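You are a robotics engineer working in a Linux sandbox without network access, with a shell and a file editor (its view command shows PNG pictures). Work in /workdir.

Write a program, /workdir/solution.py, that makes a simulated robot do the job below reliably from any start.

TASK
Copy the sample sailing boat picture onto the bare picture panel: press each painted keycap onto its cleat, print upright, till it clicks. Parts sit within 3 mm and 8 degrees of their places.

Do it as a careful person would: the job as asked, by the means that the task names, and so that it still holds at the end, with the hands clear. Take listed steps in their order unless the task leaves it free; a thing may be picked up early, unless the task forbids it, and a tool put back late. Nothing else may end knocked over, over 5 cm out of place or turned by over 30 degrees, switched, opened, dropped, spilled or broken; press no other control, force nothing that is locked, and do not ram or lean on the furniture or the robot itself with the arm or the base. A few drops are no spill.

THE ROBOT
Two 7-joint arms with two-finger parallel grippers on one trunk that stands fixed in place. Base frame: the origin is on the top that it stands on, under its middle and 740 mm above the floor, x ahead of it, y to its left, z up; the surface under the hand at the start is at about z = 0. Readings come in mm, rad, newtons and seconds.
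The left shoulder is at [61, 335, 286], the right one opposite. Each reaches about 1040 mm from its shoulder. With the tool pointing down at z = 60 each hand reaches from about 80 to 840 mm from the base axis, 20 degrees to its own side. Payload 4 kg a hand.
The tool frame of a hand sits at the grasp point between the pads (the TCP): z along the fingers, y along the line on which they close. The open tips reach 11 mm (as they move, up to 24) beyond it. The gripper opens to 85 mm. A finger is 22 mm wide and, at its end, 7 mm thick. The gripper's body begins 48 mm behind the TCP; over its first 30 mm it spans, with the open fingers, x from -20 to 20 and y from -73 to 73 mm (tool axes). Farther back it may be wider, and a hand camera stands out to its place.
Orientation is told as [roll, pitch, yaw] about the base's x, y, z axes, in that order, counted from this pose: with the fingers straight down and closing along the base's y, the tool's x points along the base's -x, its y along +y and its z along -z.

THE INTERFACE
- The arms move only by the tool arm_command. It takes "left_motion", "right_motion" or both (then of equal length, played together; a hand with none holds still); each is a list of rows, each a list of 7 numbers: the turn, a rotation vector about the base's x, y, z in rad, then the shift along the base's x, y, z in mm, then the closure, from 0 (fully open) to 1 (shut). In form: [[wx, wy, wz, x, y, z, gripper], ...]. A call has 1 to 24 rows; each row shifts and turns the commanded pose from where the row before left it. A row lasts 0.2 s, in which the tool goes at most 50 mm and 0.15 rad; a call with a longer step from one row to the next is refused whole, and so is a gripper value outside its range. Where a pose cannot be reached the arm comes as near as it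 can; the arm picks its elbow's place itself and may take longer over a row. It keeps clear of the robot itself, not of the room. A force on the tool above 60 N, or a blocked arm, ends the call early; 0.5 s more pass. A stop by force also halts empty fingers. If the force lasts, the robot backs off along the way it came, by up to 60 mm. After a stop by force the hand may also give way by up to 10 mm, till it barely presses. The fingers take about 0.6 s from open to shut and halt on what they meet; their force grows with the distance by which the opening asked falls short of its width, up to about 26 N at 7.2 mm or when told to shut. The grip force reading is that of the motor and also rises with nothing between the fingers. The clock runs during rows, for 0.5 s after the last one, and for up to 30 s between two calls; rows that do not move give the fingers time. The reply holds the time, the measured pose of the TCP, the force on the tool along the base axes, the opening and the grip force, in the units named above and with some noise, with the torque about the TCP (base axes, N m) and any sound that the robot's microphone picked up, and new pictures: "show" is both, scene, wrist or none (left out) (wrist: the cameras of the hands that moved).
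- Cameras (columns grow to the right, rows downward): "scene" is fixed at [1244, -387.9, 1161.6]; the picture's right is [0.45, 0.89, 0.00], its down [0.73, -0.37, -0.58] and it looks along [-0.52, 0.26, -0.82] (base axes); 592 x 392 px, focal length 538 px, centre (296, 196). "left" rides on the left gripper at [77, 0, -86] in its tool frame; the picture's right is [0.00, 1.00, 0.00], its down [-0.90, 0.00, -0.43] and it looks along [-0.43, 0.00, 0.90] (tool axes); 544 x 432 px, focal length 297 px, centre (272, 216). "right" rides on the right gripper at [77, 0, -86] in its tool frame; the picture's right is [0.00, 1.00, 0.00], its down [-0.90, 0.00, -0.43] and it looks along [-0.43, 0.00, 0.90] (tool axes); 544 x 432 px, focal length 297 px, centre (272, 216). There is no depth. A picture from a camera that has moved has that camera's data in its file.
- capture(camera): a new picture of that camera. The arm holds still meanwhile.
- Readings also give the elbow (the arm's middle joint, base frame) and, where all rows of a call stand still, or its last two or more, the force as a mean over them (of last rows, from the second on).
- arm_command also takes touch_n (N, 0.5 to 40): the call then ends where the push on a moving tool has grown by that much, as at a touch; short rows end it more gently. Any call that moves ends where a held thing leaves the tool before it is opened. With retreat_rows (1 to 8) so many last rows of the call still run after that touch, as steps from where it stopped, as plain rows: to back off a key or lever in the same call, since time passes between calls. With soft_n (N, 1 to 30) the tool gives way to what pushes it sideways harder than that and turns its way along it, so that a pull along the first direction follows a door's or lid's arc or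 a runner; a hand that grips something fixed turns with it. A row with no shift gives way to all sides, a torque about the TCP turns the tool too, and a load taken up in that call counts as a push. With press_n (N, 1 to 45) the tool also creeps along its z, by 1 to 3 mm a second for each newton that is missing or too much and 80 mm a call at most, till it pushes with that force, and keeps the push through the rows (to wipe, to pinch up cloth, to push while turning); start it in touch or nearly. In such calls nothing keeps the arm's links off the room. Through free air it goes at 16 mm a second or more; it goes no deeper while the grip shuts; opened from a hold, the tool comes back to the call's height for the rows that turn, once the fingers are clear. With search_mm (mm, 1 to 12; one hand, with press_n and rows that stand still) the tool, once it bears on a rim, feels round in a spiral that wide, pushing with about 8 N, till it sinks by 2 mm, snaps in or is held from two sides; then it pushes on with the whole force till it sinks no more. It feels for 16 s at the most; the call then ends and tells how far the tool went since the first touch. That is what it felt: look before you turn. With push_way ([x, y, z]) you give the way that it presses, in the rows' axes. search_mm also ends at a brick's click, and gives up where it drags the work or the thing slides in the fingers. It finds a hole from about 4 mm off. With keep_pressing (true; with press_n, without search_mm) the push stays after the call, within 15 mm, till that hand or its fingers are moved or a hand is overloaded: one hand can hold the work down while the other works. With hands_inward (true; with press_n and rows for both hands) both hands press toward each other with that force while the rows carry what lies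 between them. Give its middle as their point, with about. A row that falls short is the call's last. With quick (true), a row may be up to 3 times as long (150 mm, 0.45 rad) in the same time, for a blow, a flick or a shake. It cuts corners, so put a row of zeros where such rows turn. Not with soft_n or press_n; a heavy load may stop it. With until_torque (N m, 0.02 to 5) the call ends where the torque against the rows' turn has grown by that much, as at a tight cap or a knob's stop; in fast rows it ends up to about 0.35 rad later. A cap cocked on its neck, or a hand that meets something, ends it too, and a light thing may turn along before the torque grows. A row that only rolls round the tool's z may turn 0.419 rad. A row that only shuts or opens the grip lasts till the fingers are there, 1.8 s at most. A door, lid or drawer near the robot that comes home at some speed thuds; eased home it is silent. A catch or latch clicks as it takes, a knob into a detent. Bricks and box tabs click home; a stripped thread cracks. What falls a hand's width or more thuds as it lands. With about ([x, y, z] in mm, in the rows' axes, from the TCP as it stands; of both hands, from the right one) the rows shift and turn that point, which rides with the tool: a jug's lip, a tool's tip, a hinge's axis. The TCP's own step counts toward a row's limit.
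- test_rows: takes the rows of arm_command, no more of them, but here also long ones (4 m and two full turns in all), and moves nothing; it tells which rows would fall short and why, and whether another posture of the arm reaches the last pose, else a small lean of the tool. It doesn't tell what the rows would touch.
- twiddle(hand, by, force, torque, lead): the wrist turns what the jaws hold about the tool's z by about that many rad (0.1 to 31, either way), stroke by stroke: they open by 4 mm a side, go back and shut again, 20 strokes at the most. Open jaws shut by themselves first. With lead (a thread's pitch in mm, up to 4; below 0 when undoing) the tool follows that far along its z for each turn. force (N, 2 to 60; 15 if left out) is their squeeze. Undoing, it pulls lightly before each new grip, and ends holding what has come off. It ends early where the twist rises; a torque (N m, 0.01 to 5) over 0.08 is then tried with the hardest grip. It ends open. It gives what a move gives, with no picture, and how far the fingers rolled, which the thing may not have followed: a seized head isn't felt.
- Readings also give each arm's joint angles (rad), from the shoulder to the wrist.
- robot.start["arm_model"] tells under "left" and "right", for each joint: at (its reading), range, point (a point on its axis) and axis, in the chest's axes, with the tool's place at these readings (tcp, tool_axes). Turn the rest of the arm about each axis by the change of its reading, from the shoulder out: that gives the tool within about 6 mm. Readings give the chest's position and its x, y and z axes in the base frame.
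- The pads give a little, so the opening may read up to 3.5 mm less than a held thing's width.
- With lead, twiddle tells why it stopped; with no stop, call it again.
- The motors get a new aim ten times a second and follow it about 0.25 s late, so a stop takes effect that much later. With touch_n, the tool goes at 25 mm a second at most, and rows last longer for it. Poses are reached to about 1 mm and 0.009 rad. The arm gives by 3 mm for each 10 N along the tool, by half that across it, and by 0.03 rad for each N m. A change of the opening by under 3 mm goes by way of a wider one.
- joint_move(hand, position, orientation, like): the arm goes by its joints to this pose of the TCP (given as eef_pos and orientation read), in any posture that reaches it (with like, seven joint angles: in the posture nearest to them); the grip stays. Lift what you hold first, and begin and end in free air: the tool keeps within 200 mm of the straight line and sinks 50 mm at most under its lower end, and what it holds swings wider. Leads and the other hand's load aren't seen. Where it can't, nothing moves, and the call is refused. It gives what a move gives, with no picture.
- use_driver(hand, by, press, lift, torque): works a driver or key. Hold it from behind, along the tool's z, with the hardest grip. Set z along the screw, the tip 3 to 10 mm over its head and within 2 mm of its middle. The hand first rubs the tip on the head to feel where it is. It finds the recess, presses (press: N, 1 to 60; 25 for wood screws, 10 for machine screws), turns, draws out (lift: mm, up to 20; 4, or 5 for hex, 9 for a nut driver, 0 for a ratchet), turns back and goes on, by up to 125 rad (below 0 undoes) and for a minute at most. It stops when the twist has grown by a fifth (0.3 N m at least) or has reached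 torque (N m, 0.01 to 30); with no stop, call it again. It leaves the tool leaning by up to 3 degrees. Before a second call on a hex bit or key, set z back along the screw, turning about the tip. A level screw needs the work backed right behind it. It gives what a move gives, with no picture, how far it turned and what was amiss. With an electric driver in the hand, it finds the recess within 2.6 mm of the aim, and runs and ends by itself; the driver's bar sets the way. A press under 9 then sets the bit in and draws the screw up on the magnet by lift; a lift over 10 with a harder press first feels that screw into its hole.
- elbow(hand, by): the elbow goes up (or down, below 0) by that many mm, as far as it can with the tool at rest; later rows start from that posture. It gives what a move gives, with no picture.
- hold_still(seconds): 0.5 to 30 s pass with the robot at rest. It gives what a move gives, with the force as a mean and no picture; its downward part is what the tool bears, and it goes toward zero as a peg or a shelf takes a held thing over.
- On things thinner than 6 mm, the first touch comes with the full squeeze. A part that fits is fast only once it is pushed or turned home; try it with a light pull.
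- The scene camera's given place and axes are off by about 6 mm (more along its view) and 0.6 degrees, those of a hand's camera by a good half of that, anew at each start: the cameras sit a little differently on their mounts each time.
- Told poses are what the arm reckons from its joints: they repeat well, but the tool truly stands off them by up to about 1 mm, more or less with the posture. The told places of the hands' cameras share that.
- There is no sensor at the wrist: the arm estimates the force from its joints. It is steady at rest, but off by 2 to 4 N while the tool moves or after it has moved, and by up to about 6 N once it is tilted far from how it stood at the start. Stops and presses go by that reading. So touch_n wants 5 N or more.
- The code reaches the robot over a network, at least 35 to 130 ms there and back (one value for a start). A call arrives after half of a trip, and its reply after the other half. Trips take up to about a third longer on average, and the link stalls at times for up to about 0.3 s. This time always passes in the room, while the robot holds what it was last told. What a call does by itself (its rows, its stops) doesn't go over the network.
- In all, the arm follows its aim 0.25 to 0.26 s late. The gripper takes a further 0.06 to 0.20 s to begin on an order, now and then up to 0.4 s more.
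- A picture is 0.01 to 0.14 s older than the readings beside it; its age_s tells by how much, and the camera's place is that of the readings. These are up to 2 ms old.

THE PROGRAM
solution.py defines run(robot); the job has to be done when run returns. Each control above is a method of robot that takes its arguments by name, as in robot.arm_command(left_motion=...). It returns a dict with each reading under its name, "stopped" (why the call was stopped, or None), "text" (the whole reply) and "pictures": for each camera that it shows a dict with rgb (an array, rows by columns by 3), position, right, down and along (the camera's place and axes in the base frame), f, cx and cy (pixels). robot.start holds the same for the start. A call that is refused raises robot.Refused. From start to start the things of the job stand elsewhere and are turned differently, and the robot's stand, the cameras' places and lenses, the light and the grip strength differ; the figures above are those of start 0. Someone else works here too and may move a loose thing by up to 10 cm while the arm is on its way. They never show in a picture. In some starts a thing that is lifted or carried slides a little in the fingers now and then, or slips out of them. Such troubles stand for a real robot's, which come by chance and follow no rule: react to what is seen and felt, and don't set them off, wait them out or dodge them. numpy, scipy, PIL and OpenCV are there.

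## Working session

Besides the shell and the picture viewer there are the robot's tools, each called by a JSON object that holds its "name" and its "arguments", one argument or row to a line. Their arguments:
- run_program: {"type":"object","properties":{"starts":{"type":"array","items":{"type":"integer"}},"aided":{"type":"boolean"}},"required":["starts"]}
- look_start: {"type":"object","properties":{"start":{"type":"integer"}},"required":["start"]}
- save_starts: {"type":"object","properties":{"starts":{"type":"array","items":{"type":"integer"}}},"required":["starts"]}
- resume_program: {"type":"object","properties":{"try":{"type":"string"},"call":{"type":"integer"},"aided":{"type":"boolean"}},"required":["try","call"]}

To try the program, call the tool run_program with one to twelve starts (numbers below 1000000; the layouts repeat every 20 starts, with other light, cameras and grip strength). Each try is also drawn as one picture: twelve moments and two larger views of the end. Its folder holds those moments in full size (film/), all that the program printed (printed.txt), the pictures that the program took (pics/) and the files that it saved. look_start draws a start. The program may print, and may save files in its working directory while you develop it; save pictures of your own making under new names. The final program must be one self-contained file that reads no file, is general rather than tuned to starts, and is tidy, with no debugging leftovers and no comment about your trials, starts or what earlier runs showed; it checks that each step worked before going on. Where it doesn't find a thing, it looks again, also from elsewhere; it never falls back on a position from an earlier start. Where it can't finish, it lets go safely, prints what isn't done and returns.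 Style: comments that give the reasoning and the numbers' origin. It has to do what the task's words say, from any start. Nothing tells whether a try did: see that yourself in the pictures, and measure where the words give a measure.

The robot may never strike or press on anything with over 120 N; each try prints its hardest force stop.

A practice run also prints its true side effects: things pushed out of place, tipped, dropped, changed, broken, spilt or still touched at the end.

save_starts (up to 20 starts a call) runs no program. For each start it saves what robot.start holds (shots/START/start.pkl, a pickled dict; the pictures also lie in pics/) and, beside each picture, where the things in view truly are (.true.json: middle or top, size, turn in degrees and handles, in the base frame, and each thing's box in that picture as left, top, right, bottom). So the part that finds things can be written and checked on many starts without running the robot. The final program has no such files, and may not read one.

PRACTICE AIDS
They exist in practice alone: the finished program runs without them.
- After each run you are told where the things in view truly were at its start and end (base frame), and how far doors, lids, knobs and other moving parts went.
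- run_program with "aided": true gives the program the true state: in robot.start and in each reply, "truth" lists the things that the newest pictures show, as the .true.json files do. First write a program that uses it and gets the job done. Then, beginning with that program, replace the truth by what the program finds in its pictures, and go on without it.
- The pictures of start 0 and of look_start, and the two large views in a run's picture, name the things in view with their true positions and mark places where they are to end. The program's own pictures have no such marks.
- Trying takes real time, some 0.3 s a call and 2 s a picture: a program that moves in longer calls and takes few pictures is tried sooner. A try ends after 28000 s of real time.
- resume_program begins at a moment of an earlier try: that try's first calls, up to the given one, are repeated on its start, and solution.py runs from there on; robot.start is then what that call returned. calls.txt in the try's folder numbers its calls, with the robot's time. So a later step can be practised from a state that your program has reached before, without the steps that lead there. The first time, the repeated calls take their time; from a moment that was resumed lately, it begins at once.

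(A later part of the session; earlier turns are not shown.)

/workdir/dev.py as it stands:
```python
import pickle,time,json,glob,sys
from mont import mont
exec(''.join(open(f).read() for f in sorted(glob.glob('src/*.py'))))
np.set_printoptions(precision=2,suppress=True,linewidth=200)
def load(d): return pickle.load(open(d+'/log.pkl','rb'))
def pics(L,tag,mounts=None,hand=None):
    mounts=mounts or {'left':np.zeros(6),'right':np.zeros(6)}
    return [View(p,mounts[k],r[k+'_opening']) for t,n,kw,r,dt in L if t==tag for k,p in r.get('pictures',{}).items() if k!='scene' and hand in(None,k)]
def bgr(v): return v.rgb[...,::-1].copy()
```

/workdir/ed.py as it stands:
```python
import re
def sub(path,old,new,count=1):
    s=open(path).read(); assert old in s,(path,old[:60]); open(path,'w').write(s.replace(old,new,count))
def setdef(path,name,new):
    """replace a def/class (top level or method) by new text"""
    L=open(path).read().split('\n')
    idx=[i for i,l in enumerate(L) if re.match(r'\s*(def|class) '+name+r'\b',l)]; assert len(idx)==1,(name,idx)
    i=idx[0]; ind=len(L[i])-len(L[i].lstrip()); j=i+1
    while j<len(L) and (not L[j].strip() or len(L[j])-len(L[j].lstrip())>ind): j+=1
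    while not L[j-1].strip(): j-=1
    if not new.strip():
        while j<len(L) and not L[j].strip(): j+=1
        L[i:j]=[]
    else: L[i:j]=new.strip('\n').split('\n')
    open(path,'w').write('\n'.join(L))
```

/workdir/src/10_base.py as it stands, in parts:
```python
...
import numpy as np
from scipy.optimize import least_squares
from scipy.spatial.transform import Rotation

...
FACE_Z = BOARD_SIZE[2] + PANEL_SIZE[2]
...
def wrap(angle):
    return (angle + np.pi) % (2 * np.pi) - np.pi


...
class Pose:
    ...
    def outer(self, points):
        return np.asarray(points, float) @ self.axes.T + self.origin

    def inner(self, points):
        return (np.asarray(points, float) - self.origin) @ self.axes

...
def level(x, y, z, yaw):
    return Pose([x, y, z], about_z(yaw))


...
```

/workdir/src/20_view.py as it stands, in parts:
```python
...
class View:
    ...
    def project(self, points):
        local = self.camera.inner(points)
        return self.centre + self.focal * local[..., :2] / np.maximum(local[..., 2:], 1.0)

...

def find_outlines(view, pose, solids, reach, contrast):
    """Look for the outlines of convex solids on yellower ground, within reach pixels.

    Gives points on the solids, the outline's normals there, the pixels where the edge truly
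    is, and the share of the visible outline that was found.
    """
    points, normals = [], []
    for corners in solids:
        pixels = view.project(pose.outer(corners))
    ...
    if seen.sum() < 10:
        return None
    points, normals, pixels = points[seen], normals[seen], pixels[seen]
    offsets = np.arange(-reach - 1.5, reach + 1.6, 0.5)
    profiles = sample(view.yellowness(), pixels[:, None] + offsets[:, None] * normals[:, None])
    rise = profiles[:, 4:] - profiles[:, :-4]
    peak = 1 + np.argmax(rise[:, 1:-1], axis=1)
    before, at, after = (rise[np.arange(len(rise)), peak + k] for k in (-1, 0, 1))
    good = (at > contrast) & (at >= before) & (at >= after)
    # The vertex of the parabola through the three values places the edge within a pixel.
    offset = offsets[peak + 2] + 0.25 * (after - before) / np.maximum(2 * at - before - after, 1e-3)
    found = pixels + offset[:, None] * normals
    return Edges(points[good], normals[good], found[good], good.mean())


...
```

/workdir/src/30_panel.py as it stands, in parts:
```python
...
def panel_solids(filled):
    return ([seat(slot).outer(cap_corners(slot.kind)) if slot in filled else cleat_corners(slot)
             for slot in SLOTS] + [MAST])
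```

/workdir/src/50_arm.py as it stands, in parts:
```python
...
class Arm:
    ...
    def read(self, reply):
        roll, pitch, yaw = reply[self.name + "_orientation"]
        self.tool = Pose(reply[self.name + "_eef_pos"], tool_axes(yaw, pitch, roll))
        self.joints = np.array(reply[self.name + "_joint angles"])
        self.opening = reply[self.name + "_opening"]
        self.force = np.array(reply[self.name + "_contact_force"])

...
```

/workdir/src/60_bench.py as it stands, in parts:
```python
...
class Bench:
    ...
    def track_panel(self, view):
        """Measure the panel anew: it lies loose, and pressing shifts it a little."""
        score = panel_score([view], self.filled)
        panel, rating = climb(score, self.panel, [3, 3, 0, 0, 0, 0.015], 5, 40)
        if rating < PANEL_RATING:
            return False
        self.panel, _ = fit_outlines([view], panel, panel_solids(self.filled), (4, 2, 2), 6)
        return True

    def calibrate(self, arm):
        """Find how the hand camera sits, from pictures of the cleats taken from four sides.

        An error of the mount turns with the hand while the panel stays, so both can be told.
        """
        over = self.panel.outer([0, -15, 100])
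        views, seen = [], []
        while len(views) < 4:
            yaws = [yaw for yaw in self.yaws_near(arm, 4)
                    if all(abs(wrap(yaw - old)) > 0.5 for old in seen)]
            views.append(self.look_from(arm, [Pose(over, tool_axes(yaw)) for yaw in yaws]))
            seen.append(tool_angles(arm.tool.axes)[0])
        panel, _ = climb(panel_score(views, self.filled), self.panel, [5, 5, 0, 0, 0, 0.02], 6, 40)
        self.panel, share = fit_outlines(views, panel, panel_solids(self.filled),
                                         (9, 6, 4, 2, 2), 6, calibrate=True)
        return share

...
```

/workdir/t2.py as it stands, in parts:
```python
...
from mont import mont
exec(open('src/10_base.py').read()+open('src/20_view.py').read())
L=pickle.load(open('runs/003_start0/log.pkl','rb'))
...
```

{"name": "run_program", "arguments": {
  "starts": [1,7,16,8,13,14],
  "aided": true
}}

```text
start 1: the program ran to its end; ended at 146 s after 51 calls; force stops 0; side effects: none; picture: runs/007_start1/film.png
truly, at the start (base frame, mm): bare picture panel middle [527.0, 66.0, 23.0], turned 0.0 degrees; wide painted keycap middle [746.0, -6.0, 16.0], turned 18.0 degrees; wide painted keycap middle [408.0, -118.0, 15.0], turned -85.0 degrees; wide painted keycap middle [732.0, 181.0, 16.0], turned -80.0 degrees; long painted keycap middle [719.0, -126.0, 13.0], turned -97.0 degrees; long painted keycap middle [827.0, -51.0, 16.0], turned -171.0 degrees; painted space bar middle [214.0, -133.0, 13.0], turned -81.0 degrees; square painted keycap middle [688.0, -229.0, 7.0], turned 107.0 degrees; square painted keycap middle [445.0, -167.0, 7.0], turned 18.0 degrees; wide painted keycap middle [271.0, -168.0, 7.0], turned -74.0 degrees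; wide painted keycap middle [705.0, 126.0, 16.0], turned -59.0 degrees; wide painted keycap middle [183.0, 32.0, 16.0], turned -156.0 degrees; square painted keycap middle [526.0, -122.0, 12.0], turned -141.0 degrees; wide painted keycap middle [224.0, 118.0, 16.0], turned -39.0 degrees; square painted keycap middle [233.0, 60.0, 16.0], turned 132.0 degrees; wide painted keycap middle [570.0, -128.0, 12.0], turned 119.0 degrees
truly, at the end (base frame, mm): bare picture panel middle [527.0, 66.0, 23.0], turned 0.0 degrees; wide painted keycap middle [746.0, -6.0, 16.0], turned 18.0 degrees; wide painted keycap middle [408.0, -118.0, 15.0], turned -85.0 degrees; wide painted keycap middle [732.0, 181.0, 16.0], turned -80.0 degrees; long painted keycap middle [719.0, -126.0, 13.0], turned -97.0 degrees; long painted keycap middle [827.0, -51.0, 16.0], turned -171.0 degrees; painted space bar middle [214.0, -133.0, 13.0], turned -81.0 degrees; square painted keycap middle [688.0, -229.0, 7.0], turned 107.0 degrees; square painted keycap middle [445.0, -167.0, 7.0], turned 18.0 degrees; wide painted keycap middle [271.0, -168.0, 7.0], turned -74.0 degrees; wide painted keycap middle [705.0, 126.0, 16.0], turned -59.0 degrees; wide painted keycap middle [183.0, 32.0, 16.0], turned -156.0 degrees; square painted keycap middle [526.0, -122.0, 12.0], turned -141.0 degrees; wide painted keycap middle [224.0, 118.0, 16.0], turned -39.0 degrees; square painted keycap middle [233.0, 60.0, 16.0], turned 132.0 degrees; wide painted keycap middle [570.0, -128.0, 12.0], turned 119.0 degrees
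sample [518. 303. 155.] -0.4
right 0.71 [527.43  65.77  31.  ] 0.05 [-2.171e+00  1.655e+00  5.850e+00 -2.000e-03 -2.000e-03 -1.000e-03]
left 0.7 [527.32  65.95  31.  ] 0.07 [-1.874e+00  5.430e-01  7.072e+00 -2.000e-03 -3.000e-03 -0.000e+00]
real 146 s, in calls 143 s

start 7: the program ran to its end; ended at 136 s after 46 calls; force stops 0; side effects: none; picture: runs/007_start7/film.png
truly, at the start (base frame, mm): bare picture panel middle [519.0, -71.0, 23.0], turned -180.0 degrees; wide painted keycap middle [530.0, 119.0, 12.0], turned 23.0 degrees; wide painted keycap middle [684.0, 103.0, 16.0], turned -77.0 degrees; wide painted keycap middle [287.0, -74.0, 16.0], turned 135.0 degrees; long painted keycap middle [438.0, 162.0, 7.0], turned -170.0 degrees; long painted keycap middle [236.0, 132.0, 11.0], turned 68.0 degrees; painted space bar middle [872.0, 15.0, 16.0], turned -86.0 degrees; square painted keycap middle [373.0, 48.0, 16.0], turned -31.0 degrees; square painted keycap middle [283.0, 105.0, 16.0], turned -126.0 degrees; wide painted keycap middle [816.0, 25.0, 16.0], turned 91.0 degrees; wide painted keycap middle [205.0, -21.0, 16.0], turned -109.0 degrees; wide painted keycap middle [538.0, 203.0, 7.0], turned 31.0 degrees; square painted keycap middle [324.0, -163.0, 16.0], turned 167.0 degrees; wide painted keycap middle [820.0, 76.0, 16.0], turned 6.0 degrees; square painted keycap middle [847.0, 145.0, 8.0], turned 54.0 degrees; wide painted keycap middle [822.0, 208.0, 7.0], turned -137.0 degrees
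truly, at the end (base frame, mm): bare picture panel middle [519.0, -71.0, 23.0], turned -180.0 degrees; wide painted keycap middle [530.0, 119.0, 12.0], turned 23.0 degrees; wide painted keycap middle [684.0, 103.0, 16.0], turned -77.0 degrees; wide painted keycap middle [287.0, -74.0, 16.0], turned 135.0 degrees; long painted keycap middle [438.0, 162.0, 7.0], turned -170.0 degrees; long painted keycap middle [236.0, 132.0, 11.0], turned 68.0 degrees; painted space bar middle [872.0, 15.0, 16.0], turned -86.0 degrees; square painted keycap middle [373.0, 48.0, 16.0], turned -31.0 degrees; square painted keycap middle [283.0, 105.0, 16.0], turned -126.0 degrees; wide painted keycap middle [816.0, 25.0, 16.0], turned 91.0 degrees; wide painted keycap middle [205.0, -21.0, 16.0], turned -109.0 degrees; wide painted keycap middle [538.0, 203.0, 7.0], turned 31.0 degrees; square painted keycap middle [324.0, -163.0, 16.0], turned 167.0 degrees; wide painted keycap middle [820.0, 76.0, 16.0], turned 6.0 degrees; square painted keycap middle [847.0, 145.0, 8.0], turned 54.0 degrees; wide painted keycap middle [822.0, 208.0, 7.0], turned -137.0 degrees
sample [ 526. -306.  155.] -179.8
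left 0.66 [517.21 -70.54  31.  ] -179.41 [ 5.720e-01  1.739e+00  4.096e+00  3.000e-03  9.000e-03 -0.000e+00]
right 0.67 [523.56 -69.41  31.  ] -160.17 [-2.3455e+01  3.1870e+00  1.2720e+01 -3.0000e-03  1.5000e-01 -3.0600e-01]
real 128 s, in calls 126 s

start 16: the program ran to its end; ended at 138 s after 44 calls; force stops 0; side effects: none; picture: runs/007_start16/film.png
truly, at the start (base frame, mm): bare picture panel middle [520.0, 70.0, 23.0], turned 0.0 degrees; wide painted keycap middle [598.0, -152.0, 7.0], turned -89.0 degrees; wide painted keycap middle [278.0, -181.0, 7.0], turned -174.0 degrees; wide painted keycap middle [817.0, 77.0, 16.0], turned 47.0 degrees; long painted keycap middle [599.0, -230.0, 7.0], turned 66.0 degrees; long painted keycap middle [679.0, -211.0, 7.0], turned 146.0 degrees; painted space bar middle [191.0, 66.0, 16.0], turned 109.0 degrees; square painted keycap middle [680.0, 190.0, 16.0], turned -33.0 degrees; square painted keycap middle [742.0, 102.0, 16.0], turned -161.0 degrees; wide painted keycap middle [367.0, 105.0, 16.0], turned 56.0 degrees; wide painted keycap middle [684.0, -39.0, 16.0], turned -10.0 degrees; wide painted keycap middle [371.0, -131.0, 8.0], turned -14.0 degrees; square painted keycap middle [732.0, 65.0, 16.0], turned 67.0 degrees; wide painted keycap middle [194.0, -34.0, 16.0], turned 143.0 degrees; square painted keycap middle [313.0, 187.0, 16.0], turned -141.0 degrees; wide painted keycap middle [225.0, -135.0, 7.0], turned -155.0 degrees
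truly, at the end (base frame, mm): bare picture panel middle [520.0, 70.0, 23.0], turned 0.0 degrees; wide painted keycap middle [598.0, -152.0, 7.0], turned -89.0 degrees; wide painted keycap middle [278.0, -181.0, 7.0], turned -174.0 degrees; wide painted keycap middle [817.0, 77.0, 16.0], turned 47.0 degrees; long painted keycap middle [599.0, -230.0, 7.0], turned 66.0 degrees; long painted keycap middle [679.0, -211.0, 7.0], turned 146.0 degrees; painted space bar middle [191.0, 66.0, 16.0], turned 109.0 degrees; square painted keycap middle [680.0, 190.0, 16.0], turned -33.0 degrees; square painted keycap middle [742.0, 102.0, 16.0], turned -161.0 degrees; wide painted keycap middle [367.0, 105.0, 16.0], turned 56.0 degrees; wide painted keycap middle [684.0, -39.0, 16.0], turned -10.0 degrees; wide painted keycap middle [371.0, -131.0, 8.0], turned -14.0 degrees; square painted keycap middle [732.0, 65.0, 16.0], turned 67.0 degrees; wide painted keycap middle [194.0, -34.0, 16.0], turned 143.0 degrees; square painted keycap middle [313.0, 187.0, 16.0], turned -141.0 degrees; wide painted keycap middle [225.0, -135.0, 7.0], turned -155.0 degrees
sample [525. 305. 155.] 2.6
right 0.72 [520.3   69.15  31.  ] 0.25 [ 1.940e+00  6.530e-01  3.165e+00 -0.000e+00 -2.000e-03 -1.000e-03]
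left 0.75 [518.81  70.41  31.  ] 3.45 [-3.888 -1.424  5.165  0.006  0.033 -0.055]
real 130 s, in calls 127 s

start 8: the program ran to its end; ended at 166 s after 50 calls; force stops 0; side effects: none; picture: runs/007_start8/film.png
truly, at the start (base frame, mm): bare picture panel middle [530.0, -70.0, 23.0], turned -180.0 degrees; wide painted keycap middle [570.0, 169.0, 7.0], turned 120.0 degrees; wide painted keycap middle [867.0, -99.0, 16.0], turned 22.0 degrees; wide painted keycap middle [448.0, 158.0, 7.0], turned -59.0 degrees; long painted keycap middle [203.0, -110.0, 16.0], turned -48.0 degrees; long painted keycap middle [178.0, 79.0, 16.0], turned -143.0 degrees; painted space bar middle [754.0, -162.0, 16.0], turned -139.0 degrees; square painted keycap middle [242.0, -178.0, 16.0], turned -7.0 degrees; square painted keycap middle [298.0, 208.0, 7.0], turned 162.0 degrees; wide painted keycap middle [841.0, -49.0, 16.0], turned 156.0 degrees; wide painted keycap middle [367.0, 50.0, 16.0], turned -8.0 degrees; wide painted keycap middle [637.0, 203.0, 7.0], turned 75.0 degrees; square painted keycap middle [382.0, -105.0, 16.0], turned 147.0 degrees; wide painted keycap middle [756.0, 156.0, 7.0], turned 18.0 degrees; square painted keycap middle [871.0, 57.0, 16.0], turned -147.0 degrees; wide painted keycap middle [511.0, 126.0, 11.0], turned 29.0 degrees
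truly, at the end (base frame, mm): bare picture panel middle [530.0, -70.0, 23.0], turned -180.0 degrees; wide painted keycap middle [570.0, 169.0, 7.0], turned 120.0 degrees; wide painted keycap middle [867.0, -99.0, 16.0], turned 22.0 degrees; wide painted keycap middle [448.0, 158.0, 7.0], turned -59.0 degrees; long painted keycap middle [203.0, -110.0, 16.0], turned -48.0 degrees; long painted keycap middle [178.0, 79.0, 16.0], turned -143.0 degrees; painted space bar middle [754.0, -162.0, 16.0], turned -139.0 degrees; square painted keycap middle [242.0, -178.0, 16.0], turned -7.0 degrees; square painted keycap middle [298.0, 208.0, 7.0], turned 162.0 degrees; wide painted keycap middle [841.0, -49.0, 16.0], turned 156.0 degrees; wide painted keycap middle [367.0, 50.0, 16.0], turned -8.0 degrees; wide painted keycap middle [637.0, 203.0, 7.0], turned 75.0 degrees; square painted keycap middle [382.0, -105.0, 16.0], turned 147.0 degrees; wide painted keycap middle [756.0, 156.0, 7.0], turned 18.0 degrees; square painted keycap middle [871.0, 57.0, 16.0], turned -147.0 degrees; wide painted keycap middle [511.0, 126.0, 11.0], turned 29.0 degrees
sample [ 511. -306.  155.] 179.1
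left 0.68 [528.98 -69.46  31.  ] -179.81 [-2.754  0.396 -1.039 -0.005  0.005  0.   ]
right 0.66 [528.74 -68.55  31.  ] 179.46 [-2.676e+00  1.639e+00  5.135e+00  8.000e-03 -1.000e-03  1.300e-02]
real 157 s, in calls 153 s

start 13: the program ran to its end; ended at 149 s after 46 calls; force stops 0; side effects: none; picture: runs/007_start13/film.png
truly, at the start (base frame, mm): bare picture panel middle [480.0, -70.0, 23.0], turned -180.0 degrees; wide painted keycap middle [232.0, 46.0, 16.0], turned -152.0 degrees; wide painted keycap middle [834.0, -11.0, 16.0], turned 108.0 degrees; wide painted keycap middle [146.0, 106.0, 16.0], turned 98.0 degrees; long painted keycap middle [269.0, -127.0, 16.0], turned 94.0 degrees; long painted keycap middle [167.0, -107.0, 16.0], turned -110.0 degrees; painted space bar middle [787.0, 35.0, 16.0], turned 79.0 degrees; square painted keycap middle [229.0, -130.0, 16.0], turned -139.0 degrees; square painted keycap middle [422.0, 193.0, 7.0], turned 84.0 degrees; wide painted keycap middle [724.0, 206.0, 7.0], turned 151.0 degrees; wide painted keycap middle [337.0, 202.0, 7.0], turned -96.0 degrees; wide painted keycap middle [682.0, -167.0, 16.0], turned 98.0 degrees; square painted keycap middle [229.0, -208.0, 16.0], turned 39.0 degrees; wide painted keycap middle [808.0, -84.0, 16.0], turned -44.0 degrees; square painted keycap middle [776.0, -155.0, 16.0], turned -18.0 degrees; wide painted keycap middle [561.0, 220.0, 7.0], turned 136.0 degrees
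truly, at the end (base frame, mm): bare picture panel middle [480.0, -70.0, 23.0], turned -180.0 degrees; wide painted keycap middle [232.0, 46.0, 16.0], turned -152.0 degrees; wide painted keycap middle [834.0, -11.0, 16.0], turned 108.0 degrees; wide painted keycap middle [146.0, 106.0, 16.0], turned 98.0 degrees; long painted keycap middle [269.0, -127.0, 16.0], turned 94.0 degrees; long painted keycap middle [167.0, -107.0, 16.0], turned -110.0 degrees; painted space bar middle [787.0, 35.0, 16.0], turned 79.0 degrees; square painted keycap middle [229.0, -130.0, 16.0], turned -139.0 degrees; square painted keycap middle [422.0, 193.0, 7.0], turned 84.0 degrees; wide painted keycap middle [724.0, 206.0, 7.0], turned 151.0 degrees; wide painted keycap middle [337.0, 202.0, 7.0], turned -96.0 degrees; wide painted keycap middle [682.0, -167.0, 16.0], turned 98.0 degrees; square painted keycap middle [229.0, -208.0, 16.0], turned 39.0 degrees; wide painted keycap middle [808.0, -84.0, 16.0], turned -44.0 degrees; square painted keycap middle [776.0, -155.0, 16.0], turned -18.0 degrees; wide painted keycap middle [561.0, 220.0, 7.0], turned 136.0 degrees
sample [ 397. -308.  155.] -178.1
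left 0.7 [479.14 -70.11  31.  ] -179.98 [-1.751e+00 -6.080e-01  4.261e+00 -6.000e-03  0.000e+00 -1.000e-03]
right 0.7 [480.7  -69.74  31.  ] 179.92 [-2.338e+00 -2.270e-01  6.842e+00 -1.000e-03  2.000e-03 -0.000e+00]
real 144 s, in calls 141 s

start 14: the program ran to its end; ended at 164 s after 52 calls; force stops 0; side effects: none; picture: runs/007_start14/film.png
truly, at the start (base frame, mm): bare picture panel middle [480.0, -70.0, 23.0], turned -180.0 degrees; wide painted keycap middle [219.0, -158.0, 16.0], turned -124.0 degrees; wide painted keycap middle [661.0, 90.0, 16.0], turned 59.0 degrees; wide painted keycap middle [208.0, -50.0, 16.0], turned -38.0 degrees; long painted keycap middle [322.0, -161.0, 16.0], turned -66.0 degrees; long painted keycap middle [144.0, -54.0, 16.0], turned 105.0 degrees; painted space bar middle [740.0, -97.0, 16.0], turned 45.0 degrees; square painted keycap middle [176.0, -163.0, 16.0], turned 150.0 degrees; square painted keycap middle [322.0, 92.0, 16.0], turned -5.0 degrees; wide painted keycap middle [730.0, 165.0, 7.0], turned -124.0 degrees; wide painted keycap middle [165.0, 9.0, 16.0], turned -38.0 degrees; wide painted keycap middle [653.0, 205.0, 7.0], turned 120.0 degrees; square painted keycap middle [424.0, 180.0, 7.0], turned -139.0 degrees; wide painted keycap middle [475.0, 102.0, 16.0], turned -91.0 degrees; square painted keycap middle [785.0, 16.0, 16.0], turned -48.0 degrees; wide painted keycap middle [833.0, -69.0, 16.0], turned -163.0 degrees
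truly, at the end (base frame, mm): bare picture panel middle [480.0, -70.0, 23.0], turned -180.0 degrees; wide painted keycap middle [219.0, -158.0, 16.0], turned -124.0 degrees; wide painted keycap middle [661.0, 90.0, 16.0], turned 59.0 degrees; wide painted keycap middle [208.0, -50.0, 16.0], turned -38.0 degrees; long painted keycap middle [322.0, -161.0, 16.0], turned -66.0 degrees; long painted keycap middle [144.0, -54.0, 16.0], turned 105.0 degrees; painted space bar middle [740.0, -97.0, 16.0], turned 45.0 degrees; square painted keycap middle [176.0, -163.0, 16.0], turned 150.0 degrees; square painted keycap middle [322.0, 92.0, 16.0], turned -5.0 degrees; wide painted keycap middle [730.0, 165.0, 7.0], turned -124.0 degrees; wide painted keycap middle [165.0, 9.0, 16.0], turned -38.0 degrees; wide painted keycap middle [653.0, 205.0, 7.0], turned 120.0 degrees; square painted keycap middle [424.0, 180.0, 7.0], turned -139.0 degrees; wide painted keycap middle [475.0, 102.0, 16.0], turned -91.0 degrees; square painted keycap middle [785.0, 16.0, 16.0], turned -48.0 degrees; wide painted keycap middle [833.0, -69.0, 16.0], turned -163.0 degrees
sample [ 525. -311.  155.] -179.6
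left 0.69 [480.19 -70.4   31.  ] 179.67 [ 1.804e+00  1.070e-01  4.158e+00 -2.000e-03  1.000e-03  1.000e-03]
right 0.63 [484.89 -68.57  31.  ] -162.52 [-2.2621e+01  3.0670e+00  4.2500e+00  1.0000e-03  1.3000e-01 -2.7700e-01]
4 [144. -54.  16.] no way for the left arm
real 154 s, in calls 150 s
```

```bash
cd /workdir
cat > e1.py <<'E'
from ed import *
setdef('src/20_view.py','fit_outlines','''
def fit_outlines(views, pose, solids, reaches, calibrate=False):
    """Slide and turn a thing till its outlines match the views, each round within less reach.

    With calibrate, the mount of the views' camera is fitted too. Gives the pose and the share
    of the outlines that then lies within a pixel of an edge.
    """
    mount = views[0].mount
    # What is known beforehand: nothing of the pose; of the mount, that it is near the told one.
    # Neighbouring edge points err together, so they count as if 3 pixels uncertain.
    prior = 3.0 / np.array([1e3, 1e3, 10, 4, 4, 5, 0.006, 0.006, 0.006])[:9 if calibrate else 3]
    values = np.r_[pose.origin[:2], pose.yaw, mount][:len(prior)]
    expected = np.r_[values[:3], np.zeros(6)][:len(prior)]

    def apply(trial):
        if calibrate:
            mount[:] = trial[3:]
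        return level(trial[0], trial[1], pose.origin[2], trial[2])

    def misses(trial):
        thing = apply(trial)
        return np.concatenate([np.sum((view.project(thing.outer(e.points)) - e.found) * e.normals, 1)
                               for view, e in edges])

    for reach in reaches:
        edges = [(view, find_outlines(view, apply(values), solids, reach)) for view in views]
        edges = [(view, e) for view, e in edges if e and len(e.points) >= 10]
        if not edges:
            return pose, 0.0
        for _ in range(4):      # Gauss-Newton, with less weight on points that stray
            miss = misses(values)
            slopes = np.array([misses(values + 1e-4 * unit) - miss for unit in np.eye(len(values))]) / 1e-4
            weighted = slopes / (1 + (miss / (0.3 * reach)) ** 2)
            values = values - np.linalg.solve(weighted @ slopes.T + np.diag(prior ** 2),
                                              weighted @ miss + prior ** 2 * (values - expected))
    close = np.mean(np.abs(misses(values)) < 1.0)
    return apply(values), close * np.mean([e.share for _, e in edges])
''')
sub('src/20_view.py',"solids, reach, contrast):","solids, reach):")
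sub('src/20_view.py',"(at > contrast) & (at >= before) & (at >= after)","(at > 6) & (at >= before) & (at >= after)        # the grain stays under 6 levels")
sub('src/10_base.py',"from scipy.optimize import least_squares\n","")
sub('src/60_bench.py',"(4, 2, 2), 6)","(4, 2, 2))")
sub('src/60_bench.py',"(9, 6, 4, 2, 2), 6,","(9, 6, 4, 2, 2),")
E
python3 e1.py; cat >> dev.py <<'E'
DS=['runs/005_start15','runs/006_start3']+sorted(glob.glob('runs/007_*'))
def true_panel(L):
    t=L[0][3]['truth'][0]; return level(*t['centre'][:2],FACE_Z,np.radians(t['yaw']))
def calib(L):
    M={'left':np.zeros(6),'right':np.zeros(6)}; out={}
    for h in M:
        V=pics(L,'cal',M,h)+pics(L,'sweep',M,h)[1:3]
        out[h]=fit_outlines(V,true_panel(L),panel_solids(()),(9,6,4,2,2),True)+(V,)
    return M,out
E
cat > t6.py <<'E'
exec(open('dev.py').read())
from scipy.optimize import least_squares
R=[]
for d in DS:
    L=load(d); M,out=calib(L)
    for h in M:
        p,q,V=out[h]; m=M[h]; m0=m.copy()
        E=[(v,e) for v in V for e in [find_outlines(v,p,panel_solids(())[:-1],3)] if e]
        def f(a):
            m[:]=a[3:9]; P=level(a[0],a[1],31+a[12],a[2]); r=[]
            for v,e in E:
                pts=e.points*[1+a[9],1+a[10],1]+np.outer(e.points[:,2]>1,[0,0,a[13]])
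                u=(v.project(P.outer(pts))-v.centre)/v.focal; u=u*(1+a[11]*np.sum(u*u,1,keepdims=True))*v.focal+v.centre
                r.append(np.sum((u-e.found)*e.normals,1)+a[14])
            return np.concatenate(r+[np.repeat(m/[4,4,5,.006,.006,.006]*.2,100)])
        r=least_squares(f,np.r_[p.origin[:2],p.yaw,m,np.zeros(6)],loss='cauchy',f_scale=.7,x_scale='jac'); a=r.x; R.append(a[3:])
        print(d[-7:],h[0],true_panel(L).inner(p.origin)[:2],round(np.degrees(wrap(p.yaw-true_panel(L).yaw)),2),round(q,2),m0[:3],m0[3:]*1000,'|',a[3:6],a[9:12]*100,a[12:])
print(np.mean(R,0)*100,np.std(R,0)*100)
E
python3 t6.py
```

```text
start15 l [ 0.2  -1.15] 0.08 0.69 [-1.42  3.04  3.22] [ 1.11 -7.11  0.17] | [-2.38  2.14  1.76] [0.57 1.35 0.12] [ 0.05 -1.47  0.87]
start15 r [ 0.2  -0.37] 0.02 0.69 [0.09 1.45 3.05] [-3.54  6.57 -3.07] | [ 0.47  1.36 -0.31] [0.81 1.58 0.34] [ 1.37 -1.55  0.74]
_start3 l [0.59 0.59] -0.05 0.69 [-1.85 -0.88  6.32] [  1.96 -11.    -1.44] | [-2.47  0.24  1.07] [0.93 1.65 0.27] [ 3.01 -0.97  0.51]
_start3 r [-0.55 -0.14] -0.11 0.68 [-1.87 -0.16  1.74] [ 6.84  3.15 -1.09] | [-1.11 -0.17 -1.25] [0.37 1.39 0.13] [ 1.63 -1.34  0.86]
_start1 l [ 0.29 -0.03] 0.16 0.67 [-1.47  0.75  6.64] [-0.87 -5.71 -2.45] | [-2.21  2.04  1.47] [1.09 1.97 0.14] [ 2.8  -1.41  0.7 ]
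_start1 r [ 0.42 -0.34] -0.05 0.75 [-3.63  2.51  5.35] [2.05 4.89 2.2 ] | [-2.51  2.12  1.99] [0.68 1.5  0.08] [ 1.49 -1.04  0.59]
start13 l [ 0.78 -0.01] 0.05 0.73 [0.28 0.56 3.6 ] [-0.28 -9.56 -4.3 ] | [-1.08  0.27 -0.47] [ 0.62  1.59 -0.04] [ 2.29 -1.    0.61]
start13 r [-0.73 -0.25] -0.21 0.71 [-2.5  -0.22  6.7 ] [-0.92  2.67  1.77] | [-2.09  1.13  1.52] [0.55 1.34 0.42] [ 3.71 -1.47  0.71]
start14 l [-0.29  0.26] -0.08 0.71 [2.96 1.4  3.54] [ 4.3  -4.96 -4.53] | [1.56 0.78 0.53] [0.57 1.6  0.01] [ 1.33 -1.45  0.81]
start14 r [-0.74 -0.58] -0.18 0.66 [-0.35 -0.15  2.66] [1.34 2.24 1.91] | [0.57 0.03 0.16] [0.66 1.48 0.41] [ 0.64 -1.61  0.78]
start16 l [-0.25  0.4 ] 0.01 0.74 [ 1.75 -1.78  4.91] [ 4.33  2.02 -2.17] | [ 0.85 -0.57 -0.63] [ 0.9   1.79 -0.23] [ 3.14 -0.84  0.49]
start16 r [ 0.4  -0.97] -0.18 0.75 [0.68 1.21 2.54] [2.53 3.65 7.79] | [1.99 0.23 0.43] [0.74 1.5  0.05] [ 0.23 -1.14  0.61]
_start7 l [ 1.79 -0.53] 0.49 0.7 [2.7  2.46 3.75] [ 6.89 -1.57 -1.2 ] | [1.45 1.98 1.04] [0.74 1.47 0.16] [ 0.68 -1.04  0.63]
_start7 r [ 0.37 -0.34] 0.48 0.68 [ 0.78 -0.26 10.7 ] [-2.89  2.88 -1.1 ] | [1.44 2.92 1.69] [0.3  1.08 0.69] [ 8.63 -1.32  0.68]
_start8 l [ 1.03 -0.63] 0.08 0.72 [-0.88  1.   -1.57] [-2.24 -4.31 -0.18] | [-1.9  -1.49 -0.88] [0.64 1.4  0.08] [-2.58 -1.31  0.79]
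_start8 r [ 1.   -1.39] 0.14 0.66 [-2.92  0.45  4.96] [1.68 1.58 1.45] | [-2.02  1.49 -0.  ] [0.47 1.17 0.66] [ 3.7  -1.33  0.61]
[ -58.95   90.57   50.73   -0.09   -0.04    0.01    0.67    1.49    0.2   200.79 -126.85   68.5 ] [165.19 115.38 100.01   0.36   0.35   0.26   0.2    0.21   0.24 231.27  22.44  11.25]
```

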